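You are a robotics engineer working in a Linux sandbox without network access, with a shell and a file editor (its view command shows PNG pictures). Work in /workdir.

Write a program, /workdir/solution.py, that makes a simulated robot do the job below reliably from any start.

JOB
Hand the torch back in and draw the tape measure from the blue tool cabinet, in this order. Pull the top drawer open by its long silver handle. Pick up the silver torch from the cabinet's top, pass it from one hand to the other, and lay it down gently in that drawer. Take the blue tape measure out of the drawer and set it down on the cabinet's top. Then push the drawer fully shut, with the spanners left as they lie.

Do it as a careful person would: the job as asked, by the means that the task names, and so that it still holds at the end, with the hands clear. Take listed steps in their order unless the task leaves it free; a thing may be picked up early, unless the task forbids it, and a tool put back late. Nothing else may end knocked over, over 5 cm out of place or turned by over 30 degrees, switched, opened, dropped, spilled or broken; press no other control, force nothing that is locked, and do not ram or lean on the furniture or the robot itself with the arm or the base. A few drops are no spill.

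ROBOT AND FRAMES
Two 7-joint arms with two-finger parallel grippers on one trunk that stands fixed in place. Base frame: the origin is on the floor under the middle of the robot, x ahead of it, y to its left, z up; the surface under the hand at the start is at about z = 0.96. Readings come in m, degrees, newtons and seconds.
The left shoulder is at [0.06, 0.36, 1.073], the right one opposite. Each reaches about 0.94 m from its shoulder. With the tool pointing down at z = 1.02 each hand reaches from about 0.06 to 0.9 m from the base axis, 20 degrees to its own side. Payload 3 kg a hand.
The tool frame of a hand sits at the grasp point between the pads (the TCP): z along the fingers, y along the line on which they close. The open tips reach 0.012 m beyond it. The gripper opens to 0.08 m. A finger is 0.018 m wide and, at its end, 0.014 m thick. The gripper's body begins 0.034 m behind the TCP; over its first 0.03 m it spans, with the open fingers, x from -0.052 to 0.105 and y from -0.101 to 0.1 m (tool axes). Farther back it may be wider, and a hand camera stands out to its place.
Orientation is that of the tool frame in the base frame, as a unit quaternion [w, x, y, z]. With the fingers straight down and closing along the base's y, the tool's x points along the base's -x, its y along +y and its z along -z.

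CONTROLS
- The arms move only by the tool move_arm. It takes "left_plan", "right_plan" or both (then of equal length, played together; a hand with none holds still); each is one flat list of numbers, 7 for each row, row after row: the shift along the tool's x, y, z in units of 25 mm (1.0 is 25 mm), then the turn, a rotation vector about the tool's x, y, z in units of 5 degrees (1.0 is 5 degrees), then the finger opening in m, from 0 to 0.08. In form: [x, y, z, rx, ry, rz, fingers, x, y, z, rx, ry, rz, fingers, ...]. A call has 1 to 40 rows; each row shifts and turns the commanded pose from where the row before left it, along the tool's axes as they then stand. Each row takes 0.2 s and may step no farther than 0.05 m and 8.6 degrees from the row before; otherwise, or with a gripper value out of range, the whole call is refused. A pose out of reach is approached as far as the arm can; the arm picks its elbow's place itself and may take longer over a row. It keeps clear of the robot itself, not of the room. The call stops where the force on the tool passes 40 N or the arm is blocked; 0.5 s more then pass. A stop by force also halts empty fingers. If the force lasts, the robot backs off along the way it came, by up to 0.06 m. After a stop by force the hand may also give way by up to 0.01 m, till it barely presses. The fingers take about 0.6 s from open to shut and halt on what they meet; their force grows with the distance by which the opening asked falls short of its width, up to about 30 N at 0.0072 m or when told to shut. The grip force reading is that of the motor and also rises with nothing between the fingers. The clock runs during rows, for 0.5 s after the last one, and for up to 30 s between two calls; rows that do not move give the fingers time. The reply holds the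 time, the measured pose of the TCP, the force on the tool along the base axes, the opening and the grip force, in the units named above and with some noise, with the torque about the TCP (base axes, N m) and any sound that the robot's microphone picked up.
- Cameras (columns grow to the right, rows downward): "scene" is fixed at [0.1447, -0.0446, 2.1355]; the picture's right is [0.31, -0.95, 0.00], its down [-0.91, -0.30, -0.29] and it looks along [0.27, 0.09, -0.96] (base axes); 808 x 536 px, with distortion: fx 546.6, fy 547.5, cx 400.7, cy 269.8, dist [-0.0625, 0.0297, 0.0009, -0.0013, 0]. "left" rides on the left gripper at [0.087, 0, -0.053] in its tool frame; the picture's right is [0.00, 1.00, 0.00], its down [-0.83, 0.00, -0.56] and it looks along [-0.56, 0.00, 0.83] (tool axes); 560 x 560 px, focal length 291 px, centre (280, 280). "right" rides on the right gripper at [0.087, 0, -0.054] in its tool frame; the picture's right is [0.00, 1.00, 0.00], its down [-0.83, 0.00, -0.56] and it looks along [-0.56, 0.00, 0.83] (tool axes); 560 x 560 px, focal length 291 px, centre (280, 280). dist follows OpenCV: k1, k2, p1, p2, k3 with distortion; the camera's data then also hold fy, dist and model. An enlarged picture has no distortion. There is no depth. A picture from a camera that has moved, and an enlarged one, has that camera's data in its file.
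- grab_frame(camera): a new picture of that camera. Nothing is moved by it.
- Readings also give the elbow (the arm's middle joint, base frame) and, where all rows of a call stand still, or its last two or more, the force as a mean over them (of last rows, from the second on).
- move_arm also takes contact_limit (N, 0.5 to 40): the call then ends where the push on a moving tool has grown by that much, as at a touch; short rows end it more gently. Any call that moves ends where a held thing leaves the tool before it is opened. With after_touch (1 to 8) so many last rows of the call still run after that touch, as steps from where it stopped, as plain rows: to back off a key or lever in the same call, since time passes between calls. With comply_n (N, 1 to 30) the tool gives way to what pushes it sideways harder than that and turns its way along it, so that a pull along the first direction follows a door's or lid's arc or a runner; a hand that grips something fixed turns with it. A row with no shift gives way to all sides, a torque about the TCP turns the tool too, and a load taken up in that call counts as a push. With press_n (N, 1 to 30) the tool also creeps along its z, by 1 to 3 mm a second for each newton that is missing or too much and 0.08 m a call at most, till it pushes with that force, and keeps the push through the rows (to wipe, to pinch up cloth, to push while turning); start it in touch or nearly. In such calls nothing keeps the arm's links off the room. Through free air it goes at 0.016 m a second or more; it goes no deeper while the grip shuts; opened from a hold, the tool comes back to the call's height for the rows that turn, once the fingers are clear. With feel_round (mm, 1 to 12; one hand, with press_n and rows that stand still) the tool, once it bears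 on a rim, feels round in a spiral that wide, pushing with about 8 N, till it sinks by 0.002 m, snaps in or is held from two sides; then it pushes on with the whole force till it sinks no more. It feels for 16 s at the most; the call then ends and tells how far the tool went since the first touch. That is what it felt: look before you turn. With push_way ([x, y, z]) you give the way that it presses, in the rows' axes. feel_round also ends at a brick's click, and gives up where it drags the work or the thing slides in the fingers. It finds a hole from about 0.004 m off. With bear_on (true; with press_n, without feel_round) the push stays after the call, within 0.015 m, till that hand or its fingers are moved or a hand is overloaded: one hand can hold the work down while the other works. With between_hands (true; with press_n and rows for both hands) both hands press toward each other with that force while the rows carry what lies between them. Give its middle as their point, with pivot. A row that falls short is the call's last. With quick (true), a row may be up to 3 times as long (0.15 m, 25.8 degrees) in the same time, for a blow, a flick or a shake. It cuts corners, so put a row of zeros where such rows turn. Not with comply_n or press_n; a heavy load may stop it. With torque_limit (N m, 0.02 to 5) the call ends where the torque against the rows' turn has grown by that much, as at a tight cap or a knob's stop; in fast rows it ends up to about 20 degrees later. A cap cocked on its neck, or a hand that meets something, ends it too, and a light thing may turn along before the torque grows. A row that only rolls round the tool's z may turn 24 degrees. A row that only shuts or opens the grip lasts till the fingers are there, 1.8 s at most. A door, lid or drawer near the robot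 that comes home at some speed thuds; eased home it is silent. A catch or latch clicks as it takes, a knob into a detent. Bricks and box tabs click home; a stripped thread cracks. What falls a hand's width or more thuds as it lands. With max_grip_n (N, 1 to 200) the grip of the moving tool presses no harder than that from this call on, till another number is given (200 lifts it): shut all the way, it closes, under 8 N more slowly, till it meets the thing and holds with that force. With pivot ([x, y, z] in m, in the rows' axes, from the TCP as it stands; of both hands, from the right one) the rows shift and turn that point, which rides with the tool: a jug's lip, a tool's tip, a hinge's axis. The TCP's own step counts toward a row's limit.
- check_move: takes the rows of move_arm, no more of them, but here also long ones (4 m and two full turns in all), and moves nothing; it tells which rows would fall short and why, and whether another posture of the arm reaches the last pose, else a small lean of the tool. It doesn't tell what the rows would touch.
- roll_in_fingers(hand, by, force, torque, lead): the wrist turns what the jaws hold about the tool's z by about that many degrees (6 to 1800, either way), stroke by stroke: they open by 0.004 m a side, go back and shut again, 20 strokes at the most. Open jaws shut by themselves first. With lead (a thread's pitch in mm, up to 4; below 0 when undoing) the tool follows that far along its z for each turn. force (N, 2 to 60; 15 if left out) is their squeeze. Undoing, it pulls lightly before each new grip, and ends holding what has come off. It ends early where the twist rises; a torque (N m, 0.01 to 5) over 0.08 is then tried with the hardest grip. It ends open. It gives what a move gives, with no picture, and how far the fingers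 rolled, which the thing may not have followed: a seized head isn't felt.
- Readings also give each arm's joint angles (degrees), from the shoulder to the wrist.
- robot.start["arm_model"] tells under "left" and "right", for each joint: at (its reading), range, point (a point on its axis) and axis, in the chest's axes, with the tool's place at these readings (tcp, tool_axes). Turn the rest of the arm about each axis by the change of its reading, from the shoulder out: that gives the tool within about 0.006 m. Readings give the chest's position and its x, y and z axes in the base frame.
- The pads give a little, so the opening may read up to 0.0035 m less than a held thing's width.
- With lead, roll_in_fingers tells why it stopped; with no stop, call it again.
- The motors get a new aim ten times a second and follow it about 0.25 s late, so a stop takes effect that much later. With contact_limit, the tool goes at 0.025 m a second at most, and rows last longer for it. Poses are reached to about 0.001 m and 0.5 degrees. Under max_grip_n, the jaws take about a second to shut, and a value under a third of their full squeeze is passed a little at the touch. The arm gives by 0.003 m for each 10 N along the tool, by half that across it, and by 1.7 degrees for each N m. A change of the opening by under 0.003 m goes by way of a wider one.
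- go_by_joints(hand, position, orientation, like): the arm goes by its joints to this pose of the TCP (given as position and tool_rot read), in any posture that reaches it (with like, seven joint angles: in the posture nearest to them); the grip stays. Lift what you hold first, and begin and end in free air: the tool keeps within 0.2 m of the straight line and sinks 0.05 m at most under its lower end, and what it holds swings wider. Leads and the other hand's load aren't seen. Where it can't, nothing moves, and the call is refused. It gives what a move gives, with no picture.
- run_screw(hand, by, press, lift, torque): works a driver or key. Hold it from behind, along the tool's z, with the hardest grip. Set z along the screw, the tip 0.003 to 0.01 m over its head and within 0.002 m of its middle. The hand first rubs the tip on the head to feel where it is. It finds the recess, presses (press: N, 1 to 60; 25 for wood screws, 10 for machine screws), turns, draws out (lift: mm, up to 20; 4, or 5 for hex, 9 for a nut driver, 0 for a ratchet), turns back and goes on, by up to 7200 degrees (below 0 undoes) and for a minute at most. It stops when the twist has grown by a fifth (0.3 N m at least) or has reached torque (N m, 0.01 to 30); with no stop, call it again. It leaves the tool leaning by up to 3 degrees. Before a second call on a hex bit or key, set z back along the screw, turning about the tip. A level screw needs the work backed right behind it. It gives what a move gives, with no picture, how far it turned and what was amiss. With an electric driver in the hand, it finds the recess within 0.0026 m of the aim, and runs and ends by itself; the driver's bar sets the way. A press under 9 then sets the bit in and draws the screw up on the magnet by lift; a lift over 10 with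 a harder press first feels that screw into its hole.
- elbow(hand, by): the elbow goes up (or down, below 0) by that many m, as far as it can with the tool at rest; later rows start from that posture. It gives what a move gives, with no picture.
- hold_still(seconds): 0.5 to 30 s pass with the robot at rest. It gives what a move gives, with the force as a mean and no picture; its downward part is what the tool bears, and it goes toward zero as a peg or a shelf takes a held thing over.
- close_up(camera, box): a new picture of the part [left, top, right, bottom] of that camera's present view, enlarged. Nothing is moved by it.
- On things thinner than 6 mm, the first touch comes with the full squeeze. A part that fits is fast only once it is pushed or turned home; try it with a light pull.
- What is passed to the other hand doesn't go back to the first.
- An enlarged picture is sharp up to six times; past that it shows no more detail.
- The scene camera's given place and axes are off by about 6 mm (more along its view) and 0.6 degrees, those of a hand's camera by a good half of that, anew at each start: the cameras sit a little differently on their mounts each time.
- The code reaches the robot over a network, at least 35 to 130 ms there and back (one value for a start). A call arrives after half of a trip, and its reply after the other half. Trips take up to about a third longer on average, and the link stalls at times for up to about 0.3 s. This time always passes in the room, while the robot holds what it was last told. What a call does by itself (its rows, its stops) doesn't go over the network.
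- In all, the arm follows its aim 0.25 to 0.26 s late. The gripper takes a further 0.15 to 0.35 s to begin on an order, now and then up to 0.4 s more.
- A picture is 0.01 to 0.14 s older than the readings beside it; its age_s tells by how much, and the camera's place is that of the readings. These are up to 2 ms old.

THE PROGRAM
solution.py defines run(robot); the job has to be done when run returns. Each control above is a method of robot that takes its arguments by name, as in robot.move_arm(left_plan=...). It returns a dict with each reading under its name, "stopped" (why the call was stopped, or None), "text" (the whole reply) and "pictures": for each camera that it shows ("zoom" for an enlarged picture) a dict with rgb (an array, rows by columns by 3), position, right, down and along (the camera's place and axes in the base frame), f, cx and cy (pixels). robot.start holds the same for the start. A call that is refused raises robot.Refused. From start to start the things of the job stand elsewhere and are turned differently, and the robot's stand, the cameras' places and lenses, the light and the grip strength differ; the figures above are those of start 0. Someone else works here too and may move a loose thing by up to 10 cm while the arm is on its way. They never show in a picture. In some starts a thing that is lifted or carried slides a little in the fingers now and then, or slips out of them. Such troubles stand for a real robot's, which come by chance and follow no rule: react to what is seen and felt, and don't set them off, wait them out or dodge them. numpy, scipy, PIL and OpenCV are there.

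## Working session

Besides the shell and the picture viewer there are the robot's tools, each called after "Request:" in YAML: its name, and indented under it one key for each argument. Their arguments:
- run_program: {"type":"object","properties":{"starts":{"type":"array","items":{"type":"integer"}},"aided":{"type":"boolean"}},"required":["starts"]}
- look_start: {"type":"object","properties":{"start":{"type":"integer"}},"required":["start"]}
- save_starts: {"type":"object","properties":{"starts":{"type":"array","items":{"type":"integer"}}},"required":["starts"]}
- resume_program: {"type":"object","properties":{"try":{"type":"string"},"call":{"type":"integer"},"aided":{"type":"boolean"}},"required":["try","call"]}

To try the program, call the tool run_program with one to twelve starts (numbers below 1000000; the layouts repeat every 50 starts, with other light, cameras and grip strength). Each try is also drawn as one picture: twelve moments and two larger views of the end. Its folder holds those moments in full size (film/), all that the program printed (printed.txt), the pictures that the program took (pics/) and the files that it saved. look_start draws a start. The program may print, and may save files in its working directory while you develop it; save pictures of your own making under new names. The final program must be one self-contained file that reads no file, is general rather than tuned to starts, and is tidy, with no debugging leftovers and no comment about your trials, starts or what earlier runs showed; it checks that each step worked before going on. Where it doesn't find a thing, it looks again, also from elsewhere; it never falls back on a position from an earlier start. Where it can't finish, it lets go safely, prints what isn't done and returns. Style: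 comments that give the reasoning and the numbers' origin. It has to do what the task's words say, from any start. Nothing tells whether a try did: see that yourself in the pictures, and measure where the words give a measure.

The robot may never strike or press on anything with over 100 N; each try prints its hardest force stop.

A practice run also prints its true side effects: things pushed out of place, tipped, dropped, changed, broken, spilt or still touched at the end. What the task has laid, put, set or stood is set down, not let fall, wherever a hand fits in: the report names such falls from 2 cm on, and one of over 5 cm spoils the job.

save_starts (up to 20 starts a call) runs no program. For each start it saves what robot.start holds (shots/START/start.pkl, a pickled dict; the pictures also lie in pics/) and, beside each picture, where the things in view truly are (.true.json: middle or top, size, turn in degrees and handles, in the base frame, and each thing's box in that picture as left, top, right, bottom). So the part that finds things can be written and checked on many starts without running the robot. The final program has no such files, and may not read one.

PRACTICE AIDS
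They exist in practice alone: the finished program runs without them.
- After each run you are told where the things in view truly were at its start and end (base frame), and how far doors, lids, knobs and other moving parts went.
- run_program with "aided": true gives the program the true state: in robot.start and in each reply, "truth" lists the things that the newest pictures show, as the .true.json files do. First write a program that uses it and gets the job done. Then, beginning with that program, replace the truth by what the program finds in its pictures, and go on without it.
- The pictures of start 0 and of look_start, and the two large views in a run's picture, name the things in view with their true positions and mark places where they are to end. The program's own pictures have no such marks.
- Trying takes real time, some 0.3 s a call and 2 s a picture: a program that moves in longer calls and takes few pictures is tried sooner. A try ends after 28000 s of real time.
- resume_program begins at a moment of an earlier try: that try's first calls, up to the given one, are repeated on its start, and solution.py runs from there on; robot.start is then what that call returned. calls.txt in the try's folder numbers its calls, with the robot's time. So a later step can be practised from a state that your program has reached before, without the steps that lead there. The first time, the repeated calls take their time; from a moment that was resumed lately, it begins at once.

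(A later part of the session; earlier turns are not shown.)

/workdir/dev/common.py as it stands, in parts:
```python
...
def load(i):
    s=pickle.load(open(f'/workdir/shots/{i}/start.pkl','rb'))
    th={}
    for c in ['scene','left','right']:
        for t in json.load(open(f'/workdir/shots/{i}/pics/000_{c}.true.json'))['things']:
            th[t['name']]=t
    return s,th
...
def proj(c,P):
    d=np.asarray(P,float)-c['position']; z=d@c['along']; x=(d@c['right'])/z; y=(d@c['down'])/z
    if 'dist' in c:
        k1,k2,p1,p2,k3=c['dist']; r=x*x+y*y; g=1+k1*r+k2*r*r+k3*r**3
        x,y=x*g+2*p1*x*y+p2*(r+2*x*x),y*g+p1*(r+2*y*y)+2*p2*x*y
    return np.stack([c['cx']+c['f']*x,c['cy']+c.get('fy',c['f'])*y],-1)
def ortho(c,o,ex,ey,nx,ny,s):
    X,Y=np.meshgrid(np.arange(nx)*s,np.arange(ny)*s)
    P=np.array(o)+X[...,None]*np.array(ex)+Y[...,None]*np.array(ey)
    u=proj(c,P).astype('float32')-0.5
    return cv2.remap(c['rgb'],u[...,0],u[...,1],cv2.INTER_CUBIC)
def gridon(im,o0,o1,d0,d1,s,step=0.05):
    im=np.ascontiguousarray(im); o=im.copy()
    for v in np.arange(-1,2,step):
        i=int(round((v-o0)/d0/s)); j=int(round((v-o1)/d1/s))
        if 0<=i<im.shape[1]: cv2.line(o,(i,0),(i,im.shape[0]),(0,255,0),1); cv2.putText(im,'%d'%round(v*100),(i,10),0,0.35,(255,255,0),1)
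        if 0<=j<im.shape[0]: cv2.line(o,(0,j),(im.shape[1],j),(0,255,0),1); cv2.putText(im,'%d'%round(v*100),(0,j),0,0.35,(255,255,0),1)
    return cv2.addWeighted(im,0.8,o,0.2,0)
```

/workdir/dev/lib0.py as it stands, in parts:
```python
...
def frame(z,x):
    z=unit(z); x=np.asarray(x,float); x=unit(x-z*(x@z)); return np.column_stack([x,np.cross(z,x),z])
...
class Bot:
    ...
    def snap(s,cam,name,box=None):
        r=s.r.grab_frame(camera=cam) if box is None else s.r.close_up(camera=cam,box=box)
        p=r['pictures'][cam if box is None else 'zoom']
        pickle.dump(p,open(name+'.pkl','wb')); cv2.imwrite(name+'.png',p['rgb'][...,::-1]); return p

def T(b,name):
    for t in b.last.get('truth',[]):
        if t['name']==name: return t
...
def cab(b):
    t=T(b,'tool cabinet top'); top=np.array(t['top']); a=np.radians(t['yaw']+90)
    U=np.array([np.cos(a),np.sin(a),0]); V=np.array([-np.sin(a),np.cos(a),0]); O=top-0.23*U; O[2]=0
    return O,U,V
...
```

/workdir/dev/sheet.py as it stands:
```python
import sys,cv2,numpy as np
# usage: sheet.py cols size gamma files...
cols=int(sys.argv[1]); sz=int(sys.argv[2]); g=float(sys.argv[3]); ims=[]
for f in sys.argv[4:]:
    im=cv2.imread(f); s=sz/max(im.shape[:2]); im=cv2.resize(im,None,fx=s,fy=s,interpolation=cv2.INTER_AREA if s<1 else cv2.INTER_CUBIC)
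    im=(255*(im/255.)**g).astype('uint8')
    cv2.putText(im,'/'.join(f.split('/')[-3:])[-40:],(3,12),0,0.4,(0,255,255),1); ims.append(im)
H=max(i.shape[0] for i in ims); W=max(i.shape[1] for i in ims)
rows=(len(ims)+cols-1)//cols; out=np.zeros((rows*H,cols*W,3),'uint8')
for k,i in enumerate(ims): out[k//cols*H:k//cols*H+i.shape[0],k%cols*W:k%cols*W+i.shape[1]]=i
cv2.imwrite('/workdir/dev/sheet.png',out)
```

View /workdir/dev/sheet.png

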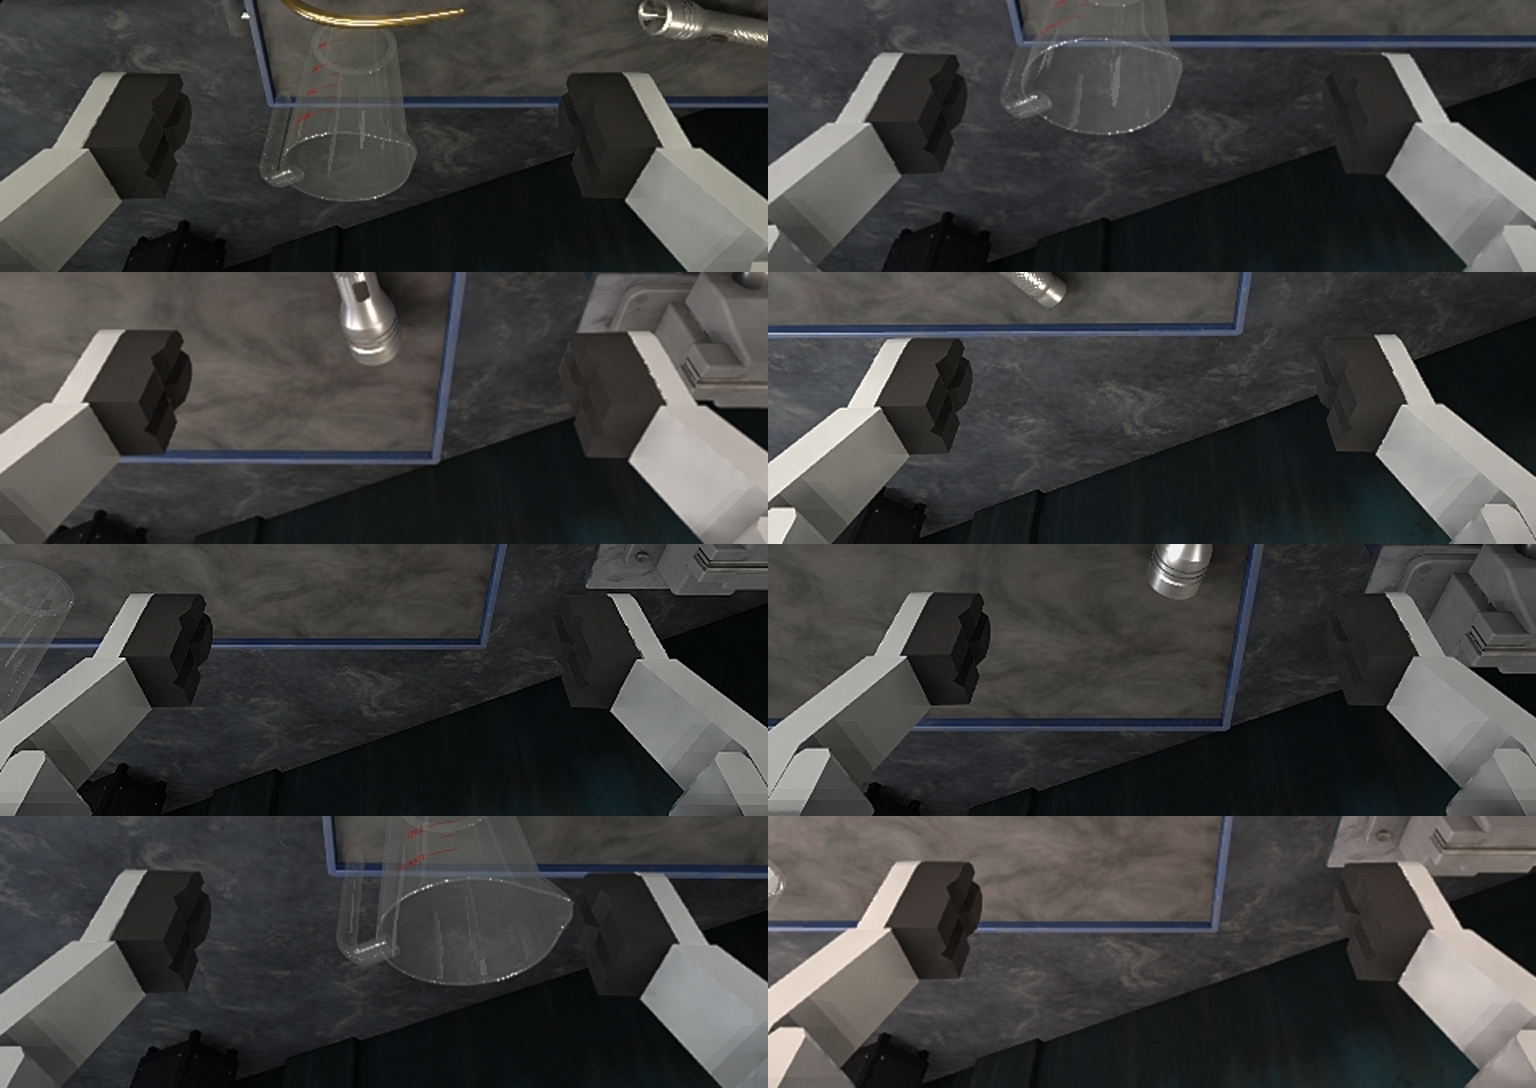

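```bash
cd /workdir; cat > /tmp/f.py <<'E'
import sys; sys.path.insert(0,'dev')
from common import *
ims=[]
for i in range(50):
    s,th=load(i)
    if 'torch' not in th: continue
    P=np.array(th['torch']['centre'])
    for h in ('left','right'):
        c=s['pictures'][h]; uv=proj(c,P)
        if 60<uv[0]<500 and 40<uv[1]<345:
            im=ortho(c,P+[0.11,0.11,0],[0,-1,0],[-1,0,0],160,160,0.22/160)
            im=np.ascontiguousarray(im); cv2.putText(im,'%d%s'%(i,h[0]),(2,12),0,0.4,(255,255,0),1); ims.append(im); break
print(len(ims))
ims=ims[:36]
while len(ims)%9: ims.append(ims[0]*0)
cv2.imwrite('dev/sheet.png',np.vstack([np.hstack(ims[k:k+9]) for k in range(0,len(ims),9)])[...,::-1])
for i in range(50):
    s,th=load(i); t=th['tool cabinet top']; a=np.radians(t['yaw']+90); U=np.array([np.cos(a),np.sin(a)]); V=np.array([-U[1],U[0]]); O=np.array(t['top'][:2])-0.23*U
    f=lambda n:(('%.2f %.2f %4d'%((np.array(th[n]['centre'][:2])-O)@U,(np.array(th[n]['centre'][:2])-O)@V,th[n]['yaw']-np.degrees(a))) if n in th else '-')
    print(i,'%.2f %.2f'%tuple(t['top'][:2]),'|',f('torch'),'|',f('oil can'),'|',f('measuring jug'))
E
python3 /tmp/f.py
```

```text
42
0 0.67 0.01 | 0.30 0.17 -106 | 0.13 -0.24  -80 | 0.36 -0.24  -60
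1 0.77 0.01 | 0.12 0.09  -20 | 0.13 -0.25  -80 | 0.36 -0.24  -60
2 0.67 -0.04 | 0.25 0.19  158 | 0.13 -0.15  -80 | 0.36 -0.24  -60
3 0.72 0.01 | 0.18 0.20  -86 | 0.13 -0.14  -80 | 0.36 -0.24  -60
4 0.72 0.06 | 0.29 0.10  -65 | 0.13 -0.25  -80 | 0.36 -0.24  -60
5 0.72 -0.04 | 0.15 0.25   12 | 0.06 -0.19  -80 | 0.36 -0.24  -60
6 0.87 -0.04 | 0.18 0.22 -143 | 0.08 -0.19  -80 | -
7 0.72 0.01 | 0.28 0.25  -28 | 0.13 -0.12  -80 | 0.36 -0.24  -60
8 0.67 0.06 | 0.32 -0.02 -119 | 0.13 -0.24  -80 | 0.36 -0.24  -60
9 0.72 0.01 | 0.32 0.10 -146 | 0.13 -0.12  -80 | 0.36 -0.24  -60
10 0.67 -0.04 | 0.23 0.09  -93 | 0.13 -0.24  -80 | 0.36 -0.24  -60
11 0.67 0.01 | 0.10 0.18   43 | 0.17 -0.19  -80 | 0.36 -0.24  -60
12 0.77 0.06 | 0.20 0.11  156 | 0.18 -0.19  -80 | 0.36 -0.24  -60
13 0.77 0.01 | 0.15 0.26  -36 | 0.06 -0.19  -80 | -
14 0.62 0.11 | 0.10 0.22  100 | 0.13 -0.15  -80 | 0.36 -0.24  -60
15 0.72 -0.04 | 0.38 0.21  115 | 0.18 -0.19  -80 | 0.36 -0.24  -60
16 0.72 0.06 | 0.17 0.14 -144 | 0.13 -0.14  -80 | 0.36 -0.24  -60
17 0.67 -0.04 | 0.15 0.13   35 | 0.13 -0.24  -80 | 0.36 -0.24  -60
18 0.72 0.01 | 0.22 0.13  -24 | 0.13 -0.13  -80 | 0.36 -0.24  -60
19 0.82 0.11 | 0.30 0.12 -164 | 0.18 -0.19  -80 | -
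20 0.72 -0.04 | 0.11 0.14   46 | 0.13 -0.15  -80 | 0.36 -0.24  -60
21 0.77 0.06 | 0.11 0.28  -14 | 0.07 -0.19  -80 | -
22 0.72 -0.04 | 0.31 0.10 -118 | 0.18 -0.19  -80 | 0.36 -0.24  -60
23 0.67 -0.04 | 0.29 0.20  168 | 0.06 -0.19  -80 | 0.36 -0.24  -60
24 0.72 -0.04 | 0.20 0.10   33 | 0.13 -0.26  -80 | 0.36 -0.24  -60
25 0.67 0.01 | 0.15 0.16  -44 | 0.10 -0.19  -80 | 0.36 -0.24  -60
26 0.72 0.01 | 0.16 0.12 -125 | 0.13 -0.15  -80 | 0.36 -0.24  -60
27 0.67 0.01 | 0.13 0.25  101 | 0.19 -0.19  -80 | 0.36 -0.24  -60
28 0.72 0.01 | 0.17 0.20 -106 | 0.13 -0.23  -80 | 0.36 -0.24  -60
29 0.77 0.01 | 0.13 0.14   86 | 0.13 -0.24  -80 | 0.36 -0.24  -60
30 0.59 -0.29 | 0.28 0.29   22 | 0.20 -0.19  -80 | 0.36 -0.24  -60
31 0.72 -0.04 | 0.27 0.09   72 | 0.13 -0.22  -80 | 0.36 -0.24  -60
32 0.77 0.06 | 0.17 0.13   26 | 0.09 -0.19  -80 | -
33 0.82 0.11 | 0.09 0.14 -128 | 0.13 -0.09  -80 | -
34 0.72 0.01 | 0.20 0.29   18 | 0.11 -0.19  -80 | 0.36 -0.24  -60
35 0.72 0.01 | 0.29 0.08  -31 | 0.06 -0.19  -80 | 0.36 -0.24  -60
36 0.77 0.01 | 0.24 0.04  144 | 0.13 -0.14  -80 | -
37 0.72 0.06 | 0.17 -0.09  -24 | 0.13 -0.26  -80 | 0.36 -0.24  -60
38 0.72 0.06 | 0.28 0.08  -46 | 0.13 -0.24  -80 | 0.36 -0.24  -60
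39 0.82 0.11 | 0.32 0.20 -110 | 0.07 -0.19  -80 | 0.36 -0.24  -60
40 0.72 0.01 | 0.17 0.06 -160 | 0.13 -0.15  -80 | 0.36 -0.24  -60
41 0.72 -0.09 | 0.16 0.26  138 | 0.06 -0.19  -80 | 0.36 -0.24  -60
42 0.72 0.01 | 0.11 0.28   16 | 0.13 -0.26  -80 | 0.36 -0.24  -60
43 0.72 -0.04 | 0.15 0.17 -176 | 0.16 -0.19  -80 | 0.36 -0.24  -60
44 0.72 -0.04 | 0.06 0.11 -115 | 0.13 -0.15  -80 | 0.36 -0.24  -60
45 0.72 0.01 | 0.18 0.06 -168 | 0.13 -0.23  -80 | 0.36 -0.24  -60
46 0.77 -0.04 | 0.11 0.25  111 | 0.13 -0.13  -80 | -
47 0.72 0.01 | 0.17 0.07   78 | 0.09 -0.19  -80 | 0.36 -0.24  -60
48 0.57 0.52 | 0.35 0.18 -148 | 0.13 -0.16  -80 | -
49 0.77 0.01 | 0.33 0.12   72 | 0.19 -0.19  -80 | 0.36 -0.24  -60
```

View /workdir/dev/sheet.png

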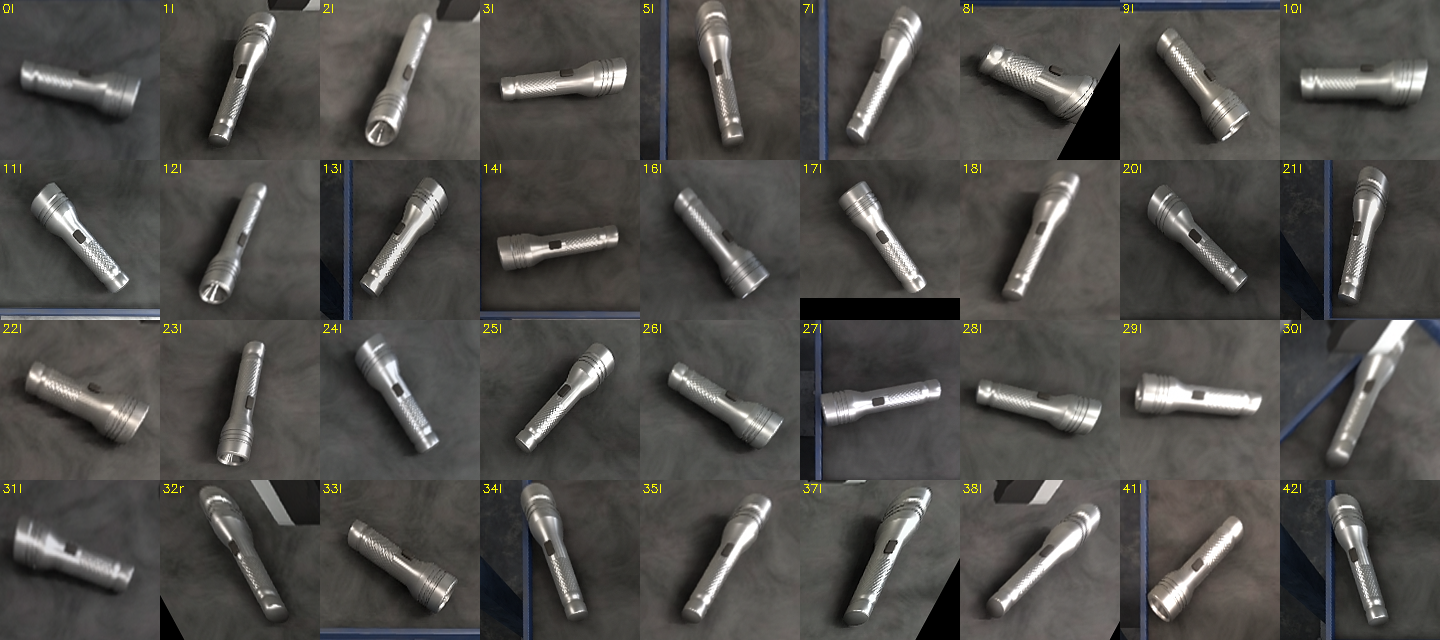

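```bash
cd /workdir; python3 dev/sheet.py 4 380 0.6 runs/012_start33/{t0,t1,t2,low2}.png runs/013_start43/{held,recv,give,held2}.png; python3 - <<'E'
import pickle
p=pickle.load(open('/workdir/runs/012_start33/t0.pkl','rb')); print([t for t in p['truth'] if 'tape' in t['name']], p['pose'])
s=pickle.load(open('/workdir/shots/0/start.pkl','rb')); print(s['arm_model']['left']); print(s.keys())
E
```

```text
[{'name': 'tape measure', 'centre': [0.561, -0.132, 0.886], 'size': [0.072, 0.032, 0.067], 'yaw': -169.0, 'tilt': 1, 'foot_top_z': [0.852, 0.919]}] (array([ 0.5771, -0.1211,  1.0084]), array([[-8.71859058e-01,  4.37792700e-03, -4.89737294e-01],
       [ 3.36501842e-03,  9.99989991e-01,  2.94864493e-03],
       [ 4.89745302e-01,  9.22827777e-04, -8.71865063e-01]]))
{'at': [7.22, -16.9, 8.9, 111.24, 2.58, 85.47, 15.52], 'range': [[-164.0, 164.0], [-99.0, 99.0], [-164.0, 164.0], [6.0, 174.0], [-164.0, 164.0], [-33.0, 179.0], [-209.0, 119.0]], 'point': [[0.06, 0.36, 0.0], [0.06, 0.36, 0.0], [-0.0311, 0.3715, 0.3024], [0.0447, 0.3491, 0.326], [0.4187, 0.2412, 0.3779], [0.4187, 0.2412, 0.3779], [0.5035, 0.2177, 0.2709]], 'axis': [[0.0, 0.0, -1.0], [0.1256, 0.9921, 0.0], [0.2883, -0.0365, -0.9568], [0.271, 0.9615, 0.045], [-0.9605, 0.267, 0.079], [0.2678, 0.9635, 0.0], [0.0001, -0.0001, 1.0]], 'slides': [False, False, False, False, False, False, False], 'tcp': [0.5035, 0.2177, 0.1709], 'tool_axes': [[-1.0, 0.0003, 0.0001], [0.0003, 1.0, 0.0001], [-0.0001, 0.0001, -1.0]]}
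dict_keys(['stopped', 'text', 'time_s', 'left_position', 'left_tool_rot', 'left_ft_force', 'left_moment', 'left_gripper_width', 'left_grip_force', 'left_joint angles', 'left_elbow', 'right_position', 'right_tool_rot', 'right_ft_force', 'right_moment', 'right_gripper_width', 'right_grip_force', 'right_joint angles', 'right_elbow', 'chest position', 'chest axes', 'pictures', 'arm_model'])
```

View /workdir/dev/sheet.png

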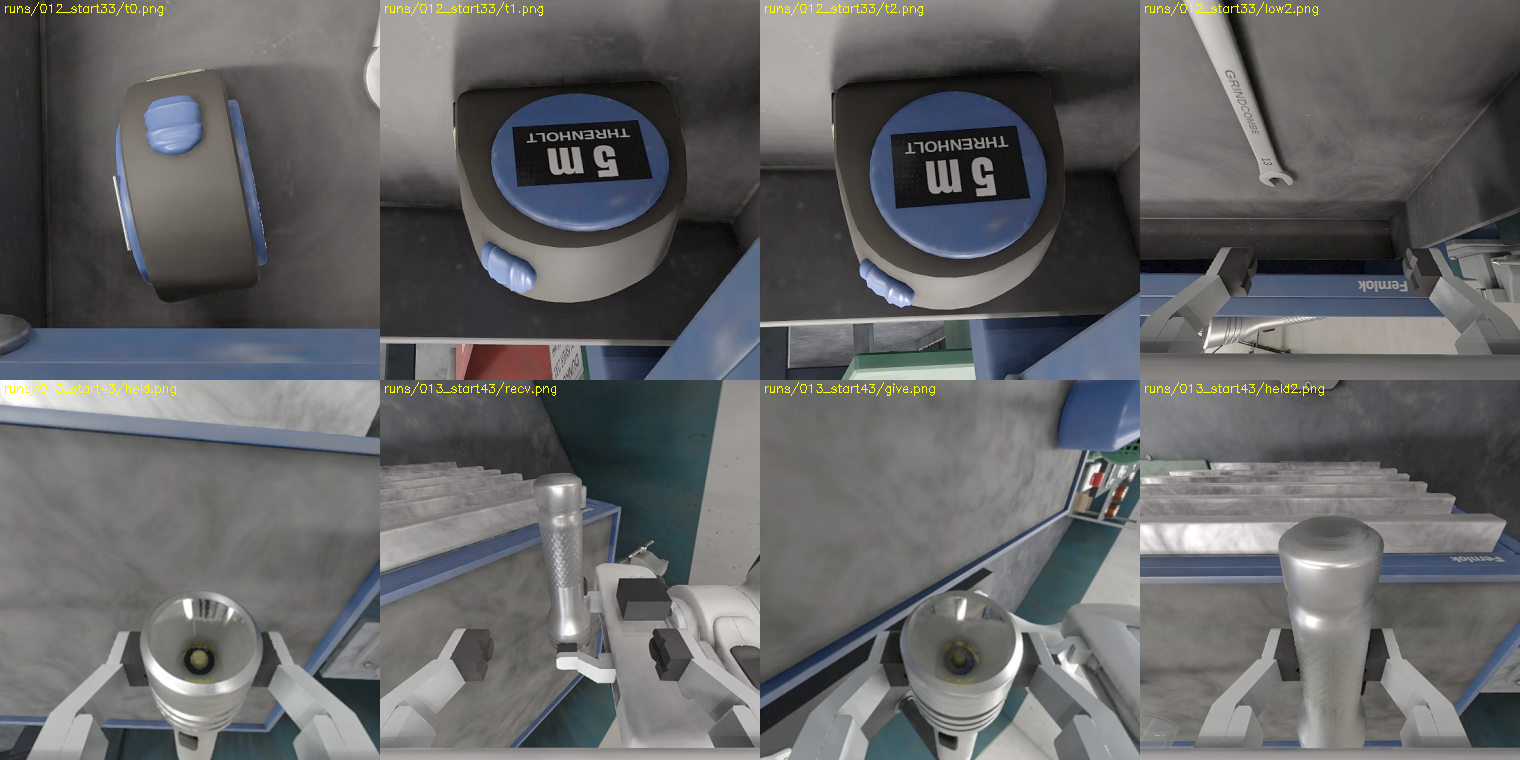

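```bash
cd /workdir; cat > /tmp/f.py <<'E'
import sys; sys.path.insert(0,'dev')
from common import *
ims=[];jm=[]
for i in range(50):
    s,th=load(i)
    if 'oil can' not in th or i in (30,48): continue
    t=th['oil can']; P=np.array(t['centre']); a=np.radians(t['yaw']); ex=-np.array([np.cos(a),np.sin(a),0])
    c=s['pictures']['right']; uv=proj(c,P); d=P-c['position']
    if 120<uv[0]<440 and 40<uv[1]<330 and d[0]>0.25 and len(ims)<4:
        o=P-0.13*ex; o[2]=1.18
        im=ortho(c,o,ex,[0,0,-1],390,360,1/1500); im=(255*(im/255)**0.7).astype('uint8')
        ims.append(gridon(im,-0.13,1.18,1,-1,1/1500,0.02)); print(i,d)
    if 'measuring jug' in th:
        t=th['measuring jug']; P=np.array(t['centre']); P[2]=1.105; uv=proj(c,P)
        if 200<uv[0]<360 and 40<uv[1]<480 and len(jm)<4:
            im=ortho(c,P+[-0.13,0.12,0],[1,0,0],[0,-1,0],390,360,1/1500); im=(255*(im/255)**0.7).astype('uint8')
            jm.append(gridon(im,-0.13,0.12,1,-1,1/1500,0.02))
while len(ims)<4: ims.append(ims[0]*0)
cv2.imwrite('dev/sheet.png',np.vstack([np.hstack(ims),np.hstack(jm)])[...,::-1])
E
python3 /tmp/f.py
```

```text
Traceback (most recent call last):
  File "/tmp/f.py", line 18, in <module>
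    while len(ims)<4: ims.append(ims[0]*0)
                                 ~~~^^^
IndexError: list index out of range
```

View /workdir/dev/sheet.png

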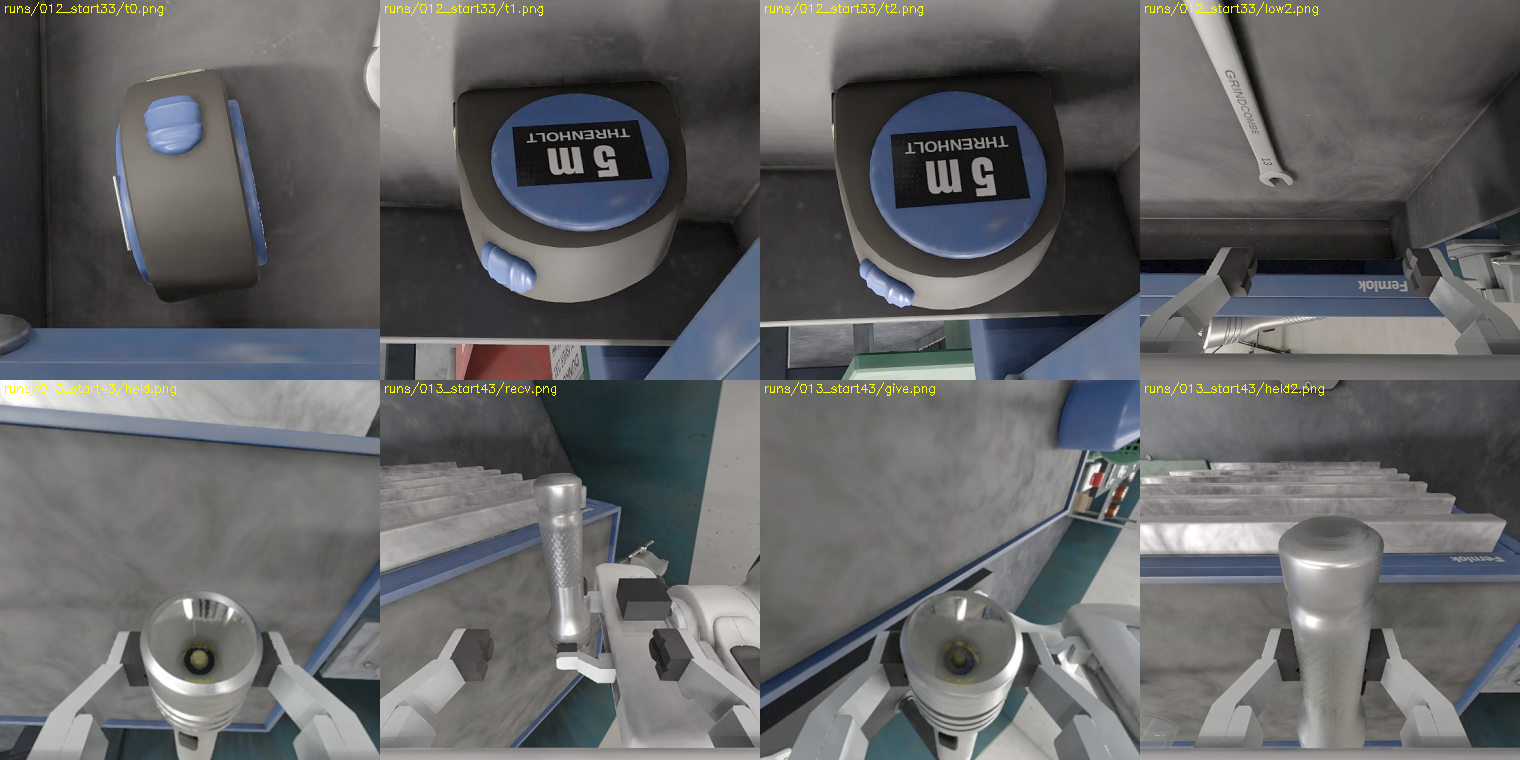

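```bash
cd /workdir; sed -i 's/if 120<uv\[0\]<440 and 40<uv\[1\]<330 and d\[0\]>0.25 and len(ims)<4:/if 120<uv[0]<440 and 40<uv[1]<400 and d[0]>0.2 and len(ims)<4:/' /tmp/f.py; python3 /tmp/f.py && cp dev/sheet.png dev/s2.png
```

```text
0 [ 0.2083 -0.0442 -0.2817]
6 [ 0.3241 -0.0545 -0.2244]
7 [ 0.2178  0.0427 -0.2825]
13 [ 0.2245 -0.0368 -0.2659]
```

View /workdir/dev/sheet.png

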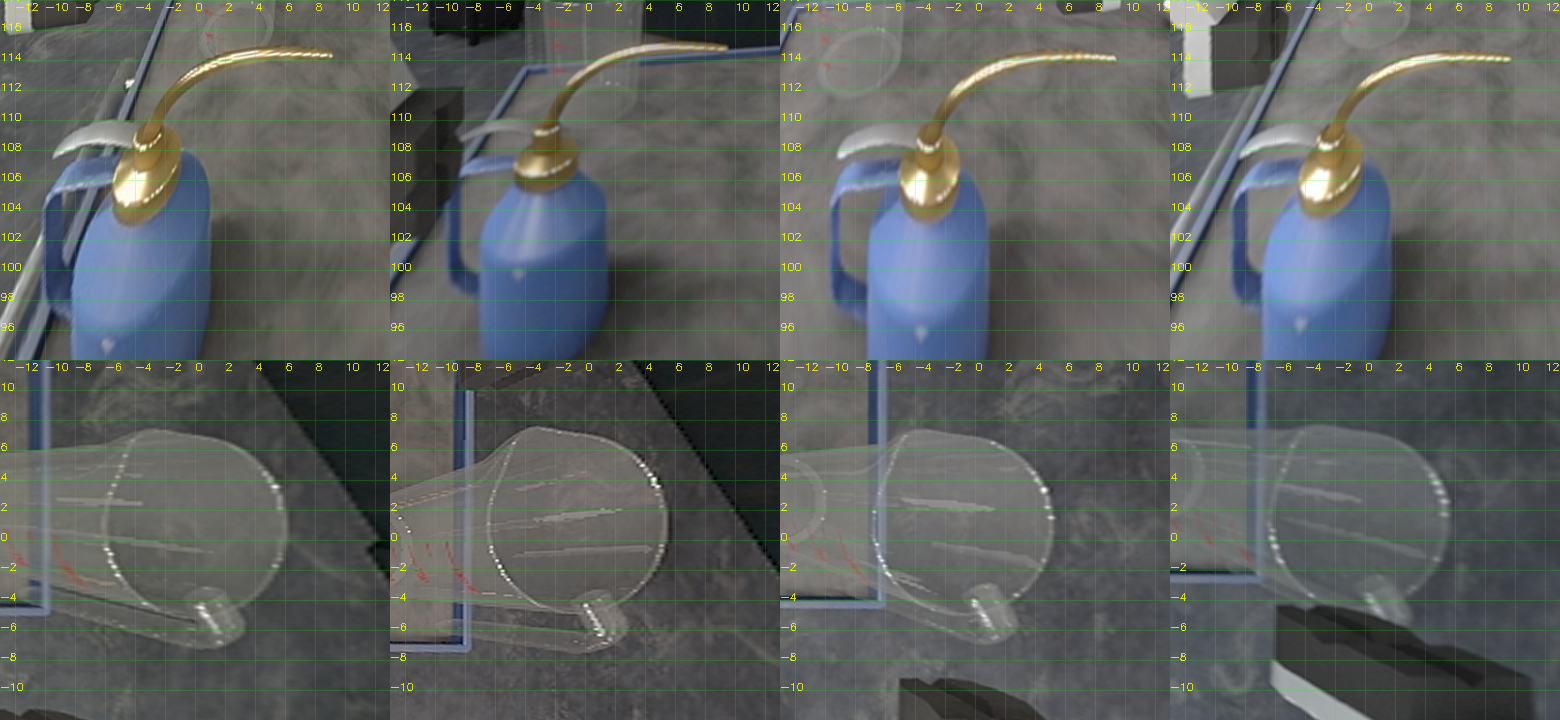

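```bash
mkdir -p /workdir/dev/src; cd /workdir/dev/src; cat > p1_geometry.py <<'E'
"""Put the torch into the tool cabinet's top drawer and take the tape measure out.

The cabinet and the things on and in it are found by fitting their known shapes to
the pictures.  Grasps and paths are then searched against a model of the hands and
of all that was found, checked for reach, and carried out with the last stretch
under a force limit.

All places are in the cabinet's frame: the origin lies on the floor under the middle
of its front face, u runs into it, v to the left and z up.  Lengths are in metres and
angles in degrees.  A pose is a 4 x 4 matrix; most functions also take a stack of them.
"""
from collections import namedtuple

import cv2
import numpy as np
from scipy.spatial.transform import Rotation

HANDS = ("left", "right")
OTHER = {"left": "right", "right": "left"}
RANDOM = np.random.default_rng(0)

# The cabinet's make, as measured on it by triangulation and touch.
DEPTH, HALF_WIDTH = 0.46, 0.34      # the top, over its rim
MAT_Z, RIM_Z, RIM_WIDTH = 0.96, 0.968, 0.012
RAIL_Z = 0.93                       # underside of the rail above the top drawer
FLOOR_Z, WALL_Z, PANEL_Z = 0.852, 0.912, 0.928      # drawer: floor, walls, front panel
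DRAWER_FRONT, DRAWER_BACK, DRAWER_HALF = 0.02, 0.422, 0.30      # its inside when shut
HANDLE_U, HANDLE_Z, HANDLE_HALF, HANDLE_THICK = -0.032, 0.916, 0.288, 0.024
TRAVEL = 0.375                      # of the drawer's runners

# The torch: x runs along it from its middle to its head.  Radii at these stations.
TORCH_STATIONS = (-0.0835, 0.023, 0.042, 0.0835)
TORCH_RADII = (0.015, 0.015, 0.022, 0.022)
# The tape measure: the origin is the middle of its reel, y the reel's axis and z up
# when it stands on its foot.  Half of its length, thickness and height.
TAPE_HALF = np.array([0.036, 0.018, 0.0335])
SPANNER_HALF = np.array([0.087, 0.015, 0.0045])


# ---------------------------------------------------------------- geometry

def unit(v):
    return v / (np.linalg.norm(v, axis=-1, keepdims=True) + 1e-12)


def triples(x, y, z):
    return np.stack(np.broadcast_arrays(x, y, z), -1).astype(float)


def shift(x=0.0, y=0.0, z=0.0):
    step = triples(x, y, z)
    pose = np.tile(np.eye(4), step.shape[:-1] + (1, 1))
    pose[..., :3, 3] = step
    return pose


def turn(x=0.0, y=0.0, z=0.0):
    """The turn by the rotation vector (x, y, z)."""
    vector = triples(x, y, z)
    pose = np.tile(np.eye(4), vector.shape[:-1] + (1, 1))
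    matrix = Rotation.from_rotvec(vector.reshape(-1, 3), degrees=True).as_matrix()
    pose[..., :3, :3] = matrix.reshape(vector.shape[:-1] + (3, 3))
    return pose


def turn_of(pose):
    return Rotation.from_matrix(pose[..., :3, :3]).as_rotvec(degrees=True)


def placed(pose, points):
    """Points given in a frame of this pose, in the frame round it."""
    return np.asarray(points) @ np.swapaxes(pose[..., :3, :3], -1, -2) + pose[..., None, :3, 3]


def flat_pose(spot, z):
    """The pose at height z for spot = (u, v, heading)."""
    spot = np.asarray(spot, float)
    return shift(spot[..., 0], spot[..., 1], z) @ turn(z=spot[..., 2])


def heading(vector):
    return np.degrees(np.arctan2(vector[..., 1], vector[..., 0]))


def wrapped(angle):
    return (angle + 180) % 360 - 180


def lattice(*axes):
    return np.stack(np.meshgrid(*axes, indexing="ij"), -1).reshape(-1, len(axes))


def search(cost, centre, spread, rounds=12, count=80):
    """Minimise cost (rows of parameters -> numbers) by the cross-entropy method.

    It needs no gradients, and neither picture scores nor clearances have useful ones.
    """
    best = centre = np.array(centre, float)
    spread = np.array(spread, float)
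    for _ in range(rounds):
        rows = centre + spread * RANDOM.standard_normal((count, len(centre)))
        rows[0], rows[1] = best, centre
        costs = cost(rows)
        elite = rows[np.argsort(costs)[:count // 8]]
        best, centre = elite[0], elite.mean(0)
        spread = 0.3 * spread + 0.7 * elite.std(0)
    return best, costs.min()


def best_fits(score, grid, spread, tries=6):
    """(parameters, score) of the best places of a grid, each polished; the best first.

    spread is about the grid's step.  Neighbours of a place already taken are passed
    over, so that the tries go to different peaks.
    """
    scores = np.concatenate([score(grid[i:i + 4000]) for i in range(0, len(grid), 4000)])
    fits = []
    for _ in range(tries):
        seed = grid[np.argmax(scores)]
        scores[np.all(np.abs(grid - seed) <= 2.5 * np.array(spread), axis=1)] = -np.inf
        row, cost = search(lambda rows: -score(rows), seed, spread)
        fits.append((row, -cost))
    return sorted(fits, key=lambda fit: -fit[1])


E
cat > p2_vision.py <<'E'
# ---------------------------------------------------------------- pictures

class View:
    """One picture with its camera.  Readings are NaN where it shows nothing of a point."""

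    def __init__(self, picture, frame, mount=(0, 0, 0)):
        """frame takes base axes to the working ones; mount corrects the camera's place."""
        self.lens = picture
        axes = np.column_stack([picture["right"], picture["down"], picture["along"]])
        self.axes = frame[:3, :3] @ axes
        self.eye = placed(frame, [picture["position"]])[0] + self.axes @ mount
        self.screens = []
        red, green, blue = cv2.split(cv2.GaussianBlur(picture["rgb"].astype(np.float32), (0, 0), 0.8))
        # Logarithms and ratios do not change with the lighting; the added constants
        # keep the grain of dark pixels from counting as contrast or colour.
        warm = np.maximum(red, green)
        self.layers = {"light": np.log((red + green + blue) / 3 + 10),
                       "blue": (blue - warm) / (blue + warm + 20),
                       "brass": (np.minimum(red, green) - blue) / (blue + warm + 20)}

    def project(self, points):
        """Pixel columns and rows, counted from the picture's corner, and depths."""
        x, y, depth = np.moveaxis((points - self.eye) @ self.axes, -1, 0)
        depth = np.maximum(depth, 1e-3)
        x, y = np.clip(x / depth, -2, 2), np.clip(y / depth, -2, 2)
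        if "dist" in self.lens:
            k1, k2, p1, p2, k3 = self.lens["dist"]
            r2 = x * x + y * y
            gain = 1 + r2 * (k1 + r2 * (k2 + r2 * k3))
            x, y = (x * gain + 2 * p1 * x * y + p2 * (r2 + 2 * x * x),
                    y * gain + 2 * p2 * x * y + p1 * (r2 + 2 * y * y))
        return (self.lens["cx"] + self.lens["f"] * x,
                self.lens["cy"] + self.lens.get("fy", self.lens["f"]) * y, depth)

    def blank(self, balls):
        """Take what these balls (x, y, z, radius) cover out of the picture."""
        covered = np.zeros(self.layers["light"].shape, np.uint8)
        for column, row, depth, radius in zip(*self.project(balls[:, :3]), balls[:, 3]):
            if depth > 2 * radius:
                size = radius * self.lens["f"] / depth
                cv2.circle(covered, (int(column), int(row)), int(1.2 * size) + 2, 1, -1)
        for layer in self.layers.values():
            layer[covered > 0] = np.nan

    def read(self, layer, points):
        column, row, _ = self.project(points)
        column = np.where(self.screened(points), -9, column)
        maps = [(m - 0.5).astype(np.float32).reshape(-1, m.shape[-1]) for m in (column, row)]
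        values = cv2.remap(self.layers[layer], *maps, cv2.INTER_LINEAR, borderValue=np.nan)
        return values.reshape(column.shape)

    def screened(self, points):
        """Which points lie behind a screen: a level sheet (u from, u to, z)."""
        hidden = np.zeros(points.shape[:-1], bool)
        for near, far, z in self.screens:
            share = (z - points[..., 2]) / (self.eye[2] - points[..., 2] + 1e-9)
            u = points[..., 0] + share * (self.eye[0] - points[..., 0])
            hidden |= (share > 0) & (share < 1) & (u > near) & (u < far)
        return hidden

    def step(self, layer, inside, outside, scale):
        """How much higher the layer is inside than outside, from -1 to 1.

        Saturating at scale makes a long faint edge count for more than one glint.
        """
        return np.tanh((self.read(layer, inside) - self.read(layer, outside)) / scale)


def agreement(votes):
    """The mean of the votes (places x points, one array a view) that could be read.

    Half of one view's points are added as abstentions where fewer than all of them
    were seen, so that a glimpse of a thing never scores as high as the whole of it.
    """
    full = votes[0].shape[-1]
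    votes = np.concatenate(votes, -1)
    seen = np.isfinite(votes).sum(-1)
    return np.nansum(votes, -1) / np.maximum(seen, (seen + full) / 2)


def camera_mount(picture, tool, opening):
    """How far a hand's camera sits off its given place, along the camera's axes.

    The border between each dark pad and its white finger is always in view at a
    known place.  Its three corners in the tool's frame are from the gripper's shape.
    """
    view = View(picture, np.linalg.inv(tool))
    corners = np.array([[0.009, 0.0110, 0.0090], [0.009, 0.0105, -0.0085], [-0.009, 0.0105, -0.0085]])
    share = np.linspace(0.1, 0.9, 8)[:, None]
    border = np.vstack([a + share * (b - a) for a, b in zip(corners, corners[1:])]) + [0, opening / 2, 0]
    to_white = np.repeat([[0, 1, 0], [0, 0.5, -0.87]], len(share), axis=0)
    border, to_white = (np.vstack([a, a * [1, -1, 1]]) for a in (border, to_white))

    def score(mounts):
        points = border - (mounts @ view.axes.T)[:, None]
        return agreement([view.step("light", points + gap * to_white, points - gap * to_white, 1.0)
                          for gap in (0.0005, 0.0015)])

    # The mounts are off by some 3.5 mm; the grid covers more than twice that.
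    steps = np.arange(-0.009, 0.0091, 0.001)
    mount, quality = best_fits(score, lattice(steps, steps, steps), [0.001] * 3, tries=2)[0]
    return mount if quality > 0.3 else np.zeros(3)


def rim_score(views, spots, gap):
    """How well a blue rim runs round a grey mat for cabinets at these spots (x, y, heading)."""
    share = np.linspace(-0.95, 0.95, 14)
    edge = np.vstack([triples(side, share, 0) for side in (-1, 1)] + [triples(share, side, 0) for side in (-1, 1)])
    outward = np.trunc(edge)
    edge = edge * [DEPTH / 2 - RIM_WIDTH, HALF_WIDTH - RIM_WIDTH, 0] + [DEPTH / 2, 0, 0]
    poses = flat_pose(spots, 0)
    points, outward = placed(poses, edge), outward @ np.swapaxes(poses[:, :3, :3], 1, 2)
    votes = []
    for view in views:
        # Where the rim's inner wall faces the camera, the blue begins down at the mat.
        points[..., 2] = np.where(((view.eye - points) * outward).sum(-1) < 0, MAT_Z, RIM_Z)
        votes.append(view.step("blue", points + gap * outward, points - gap * outward, 0.1))
    return votes


def find_cabinet(views):
    """The cabinet's spot, to some 15 mm, from views in base axes; None if it isn't seen."""
    for view in views:
        # Thicken the rim to the grid's step, or the grid would miss it.
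        size = int(0.012 * view.lens["f"] / (view.eye[2] - MAT_Z)) | 1
        view.layers["blue"] = cv2.dilate(view.layers["blue"], np.ones((size, size), np.uint8))

    def score(spots):
        return sum(np.nansum(votes, -1) for votes in rim_score(views, spots, 0.012))

    # Anywhere in reach, with its front turned more or less to the robot.
    grid = lattice(np.arange(0.2, 0.9, 0.015), np.arange(-0.7, 0.7, 0.015), np.arange(-60, 61, 3))
    grid = grid[np.abs(grid[:, 2] - heading(grid)) < 40]
    spot, votes = best_fits(score, grid, [0.012, 0.012, 2.5], tries=8)[0]
    return spot if votes > 20 else None


def refine_cabinet(views):
    """The spot of the cabinet near the views' origin, and the quality of the fit."""
    grid = lattice(np.arange(-0.04, 0.041, 0.005), np.arange(-0.04, 0.041, 0.005), np.arange(-4, 4.1, 1))
    spot, _ = best_fits(lambda s: agreement(rim_score(views, s, 0.005)), grid, [0.004, 0.004, 0.8], tries=3)[0]
    spot, cost = search(lambda s: -agreement(rim_score(views, s, 0.002)), spot, [0.002, 0.002, 0.4])
    return spot, -cost


def lying_torch(spots, level):
    """It rests on the rims of its head and its tail, which raises the head by 3 degrees."""
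    return flat_pose(spots, level + 0.019) @ turn(y=-3)


def torch_score(views, poses, gap=0.003):
    """How well the outline of a torch at these poses has bright metal in it and less outside."""
    stations = np.linspace(-0.078, 0.078, 12)
    radius = np.interp(stations, TORCH_STATIONS, TORCH_RADII)[:, None]
    middle = placed(poses, triples(stations, 0, 0))
    ends = placed(poses, triples([TORCH_STATIONS[0], TORCH_STATIONS[-1]], 0, 0))
    end_radius = np.array([[TORCH_RADII[0]], [TORCH_RADII[-1]]])
    axis = poses[:, None, :3, 0]
    votes = []
    for view in views:
        side = unit(np.cross(axis, middle - view.eye))
        parts = []
        for across in (side, -side):
            outside = middle + (radius + gap) * across
            parts += [view.step("light", middle + (radius - gap) * across, outside, 0.4),
                      view.step("light", middle + 0.25 * radius * across, outside, 0.4)]
        # Each round end shows as an ellipse, whose outer half belongs to the outline.
        sight = unit(ends - view.eye)
        side = unit(np.cross(axis, sight))
        outward = unit(np.cross(sight, side)) * [[-1], [1]]
        bulge = np.cross(side, axis)
        bulge *= np.sign((bulge * outward).sum(-1, keepdims=True))
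        for sideways in (-0.6, -0.2, 0.2, 0.6):
            edge = ends + end_radius * (sideways * side + np.sqrt(1 - sideways ** 2) * bulge)
            parts.append(view.step("light", edge - gap * outward, edge + gap * outward, 0.4))
        votes.append(np.concatenate(parts, -1))
    return agreement(votes)


def find_torch(views, area, level):
    """Pose and quality of the best torch lying at this level in area = (u from, u to, v from, v to)."""
    grid = lattice(np.arange(area[0], area[1], 0.012), np.arange(area[2], area[3], 0.012), np.arange(0, 360, 15))
    fits = best_fits(lambda s: torch_score(views, lying_torch(s, level), 0.007), grid, [0.008, 0.008, 8], tries=4)
    # Both ends look much alike at first, so each fit is also tried the other way round.
    seeds = [spot + [0, 0, flip] for spot, _ in fits for flip in (0, 180)]
    spot, cost = min((search(lambda s: -torch_score(views, lying_torch(s, level)), seed, [0.005, 0.005, 4])
                      for seed in seeds), key=lambda fit: fit[1])
    return lying_torch(spot, level), -cost


def find_oil_can(views):
    """Pose (x along the spout) and quality of the blue can with its brass spout."""
    def body_score(spots):
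        axis = triples(spots[:, :1], spots[:, 1:2], MAT_Z + np.linspace(0.01, 0.065, 6))
        votes = []
        for view in views:
            side = unit(np.cross([0, 0, 1], axis - view.eye))
            votes += [np.concatenate([view.step("blue", axis + r * side, axis + np.sign(r) * 0.047 * side, 0.15)
                                      for r in (-0.032, -0.01, 0.01, 0.032)], -1)]
        return agreement(votes)

    def spout_score(spots):
        spout = placed(flat_pose(spots, MAT_Z), triples(
            [0, 0, 0.01, 0.02, 0.03, 0.045, 0.06, 0.075, 0.09, 0.105], 0,
            [0.105, 0.12, 0.155, 0.165, 0.172, 0.178, 0.181, 0.183, 0.183, 0.183]))
        return agreement([np.tanh(view.read("brass", spout) / 0.15) for view in views])

    grid = lattice(np.arange(0.04, DEPTH - 0.04, 0.008), np.arange(0.04 - HALF_WIDTH, HALF_WIDTH - 0.04, 0.008))
    body, quality = best_fits(body_score, grid, [0.006, 0.006], tries=3)[0]
    near = np.arange(-0.008, 0.009, 0.004)
    spot, _ = best_fits(spout_score, lattice(body[0] + near, body[1] + near, np.arange(0, 360, 3)),
                        [0.003, 0.003, 3], tries=2)[0]
    return flat_pose(spot, MAT_Z), quality


def find_jug(views):
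    """Pose and quality of the clear jug, which shows by the bright lines of its rim and foot."""
    angle = np.radians(np.arange(0, 360, 10))
    ring = triples(np.cos(angle), np.sin(angle), 0)

    def score(spots):
        votes = []
        for view in views:
            parts = []
            for radius, height, points in ((0.0585, 0.145, ring), (0.042, 0.003, ring[::2])):
                centre = triples(spots[:, :1], spots[:, 1:], MAT_Z + height)
                parts.append(view.step("light", centre + radius * points, centre + (radius + 0.006) * points, 0.1))
            votes.append(np.concatenate(parts, -1))
        return agreement(votes)

    grid = lattice(np.arange(0.05, DEPTH - 0.05, 0.003), np.arange(0.05 - HALF_WIDTH, HALF_WIDTH - 0.05, 0.003))
    spot, quality = best_fits(score, grid, [0.003, 0.003], tries=3)[0]
    return shift(*spot, MAT_Z), quality


E
cd /workdir; cat > dev/tv1.py <<'E'
import sys,time; sys.path.insert(0,'dev')
from common import load
exec(open('dev/src/p1_geometry.py').read()+open('dev/src/p2_vision.py').read())
def tool(s,h):
    q=s[h+'_tool_rot']; T=shift(*s[h+'_position']); T[:3,:3]=Rotation.from_quat(q[1:]+q[:1]).as_matrix(); return T
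if __name__=='__main__':
    M=[]
    for i in range(50):
        s,th=load(i)
        for h in HANDS: M.append(camera_mount(s['pictures'][h],tool(s,h),s[h+'_gripper_width']))
    M=np.array(M)*1000; print(M.mean(0),M.std(0),np.abs(M).max(0),(np.abs(M).sum(1)==0).sum()); print(M[0::2].mean(0),M[1::2].mean(0))
    np.save('dev/mounts.npy',M/1000)
E
time python3 dev/tv1.py
```

```text
[-0.11556317  1.25007215 -4.81363177] [2.54398751 2.41659228 3.85874307] [ 7.22094728  6.44198739 11.78105107] 0
[-0.31088929  1.47666327 -5.20507631] [ 0.07976294  1.02348102 -4.42218724]
real	0m9.839s
user	0m7.502s
sys	0m2.748s
```

```bash
cd /workdir; cat > /tmp/f.py <<'E'
exec(open('dev/tv1.py').read().split("if __name__")[0])
M=np.load('dev/mounts.npy'); 
data=[]
for i in range(50):
    s,th=load(i)
    for h in HANDS: data.append((View(s['pictures'][h],np.linalg.inv(tool(s,h))),s[h+'_gripper_width']))
def sc(view,op,corners,mounts):
    share = np.linspace(0.05, 0.95, 10)[:, None]
    border = np.concatenate([corners[:,k,None] + share * (corners[:,k+1,None] - corners[:,k,None]) for k in (0,1)],1) + [0, op / 2, 0]
    tw = np.repeat([[0, 1, 0], [0, 0.5, -0.87]], len(share), axis=0)
    border=np.concatenate([border,border*[1,-1,1]],1); tw=np.vstack([tw,tw*[1,-1,1]])
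    points = border - (mounts @ view.axes.T)[:, None]
    return agreement([view.step("light", points + gap * tw, points - gap * tw, 1.0) for gap in (0.0005, 0.0015)])
def C(r): 
    return np.stack([triples(0.009,r[:,0],r[:,1]),triples(0.009,r[:,2],r[:,3]),triples(-0.009,r[:,4],r[:,5])],1)
r=np.array([0.008,0.009,0.008,-0.0085,0.008,-0.0085])
for it in range(4):
    M=M-M.mean(0)
    r,c=search(lambda r:-sum(sc(v,op,C(r),m[None]) for (v,op),m in zip(data,M))/100,r,[0.001]*6,rounds=10)
    M=np.array([search(lambda m:-sc(v,op,C(r[None]),m),m0,[0.001,0.001,0.002])[0] for (v,op),m0 in zip(data,M)])
    print(r.round(4),c,M.mean(0)*1000,M.std(0)*1000)
ims=[]
for (v,op),m in list(zip(data,M))[:8]:
    P=C(r[None])[0]+[0,op/2,0]; P=np.vstack([P,P*[1,-1,1]])-v.axes@m
    c,rw,_=v.project(P); im=cv2.resize(v.lens['rgb'][340:480,60:500],None,fx=1.7,fy=1.7,interpolation=cv2.INTER_CUBIC)
    for a,b in zip(c,rw): cv2.circle(im,(int((a-60)*1.7),int((b-340)*1.7)),2,(255,0,0),-1)
    ims.append(im)
cv2.imwrite('dev/sheet.png',np.vstack([np.hstack(ims[k:k+2]) for k in range(0,4,2)])[...,::-1])
E
python3 /tmp/f.py
```

```text
[ 0.0101  0.0086  0.0092 -0.0056  0.0082 -0.0056] -0.7566145527362825 [-0.1087558   0.24988091 -0.00150631] [2.46958424 2.3189672  3.73359759]
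[ 0.0097  0.008   0.0097 -0.0047  0.0085 -0.0056] -0.797477889537811 [-0.10775319  0.0106416   0.01555105] [2.4813931  2.34055665 3.76116442]
[ 0.0097  0.0084  0.0098 -0.0047  0.0085 -0.0055] -0.7982109012603761 [-0.10620826 -0.00407329  0.01216909] [2.48090501 2.33877482 3.76280397]
[ 0.0097  0.0084  0.0098 -0.0047  0.0085 -0.0055] -0.798193992614746 [-0.10546407 -0.00428655  0.01371258] [2.4823129  2.34075865 3.76167574]
```

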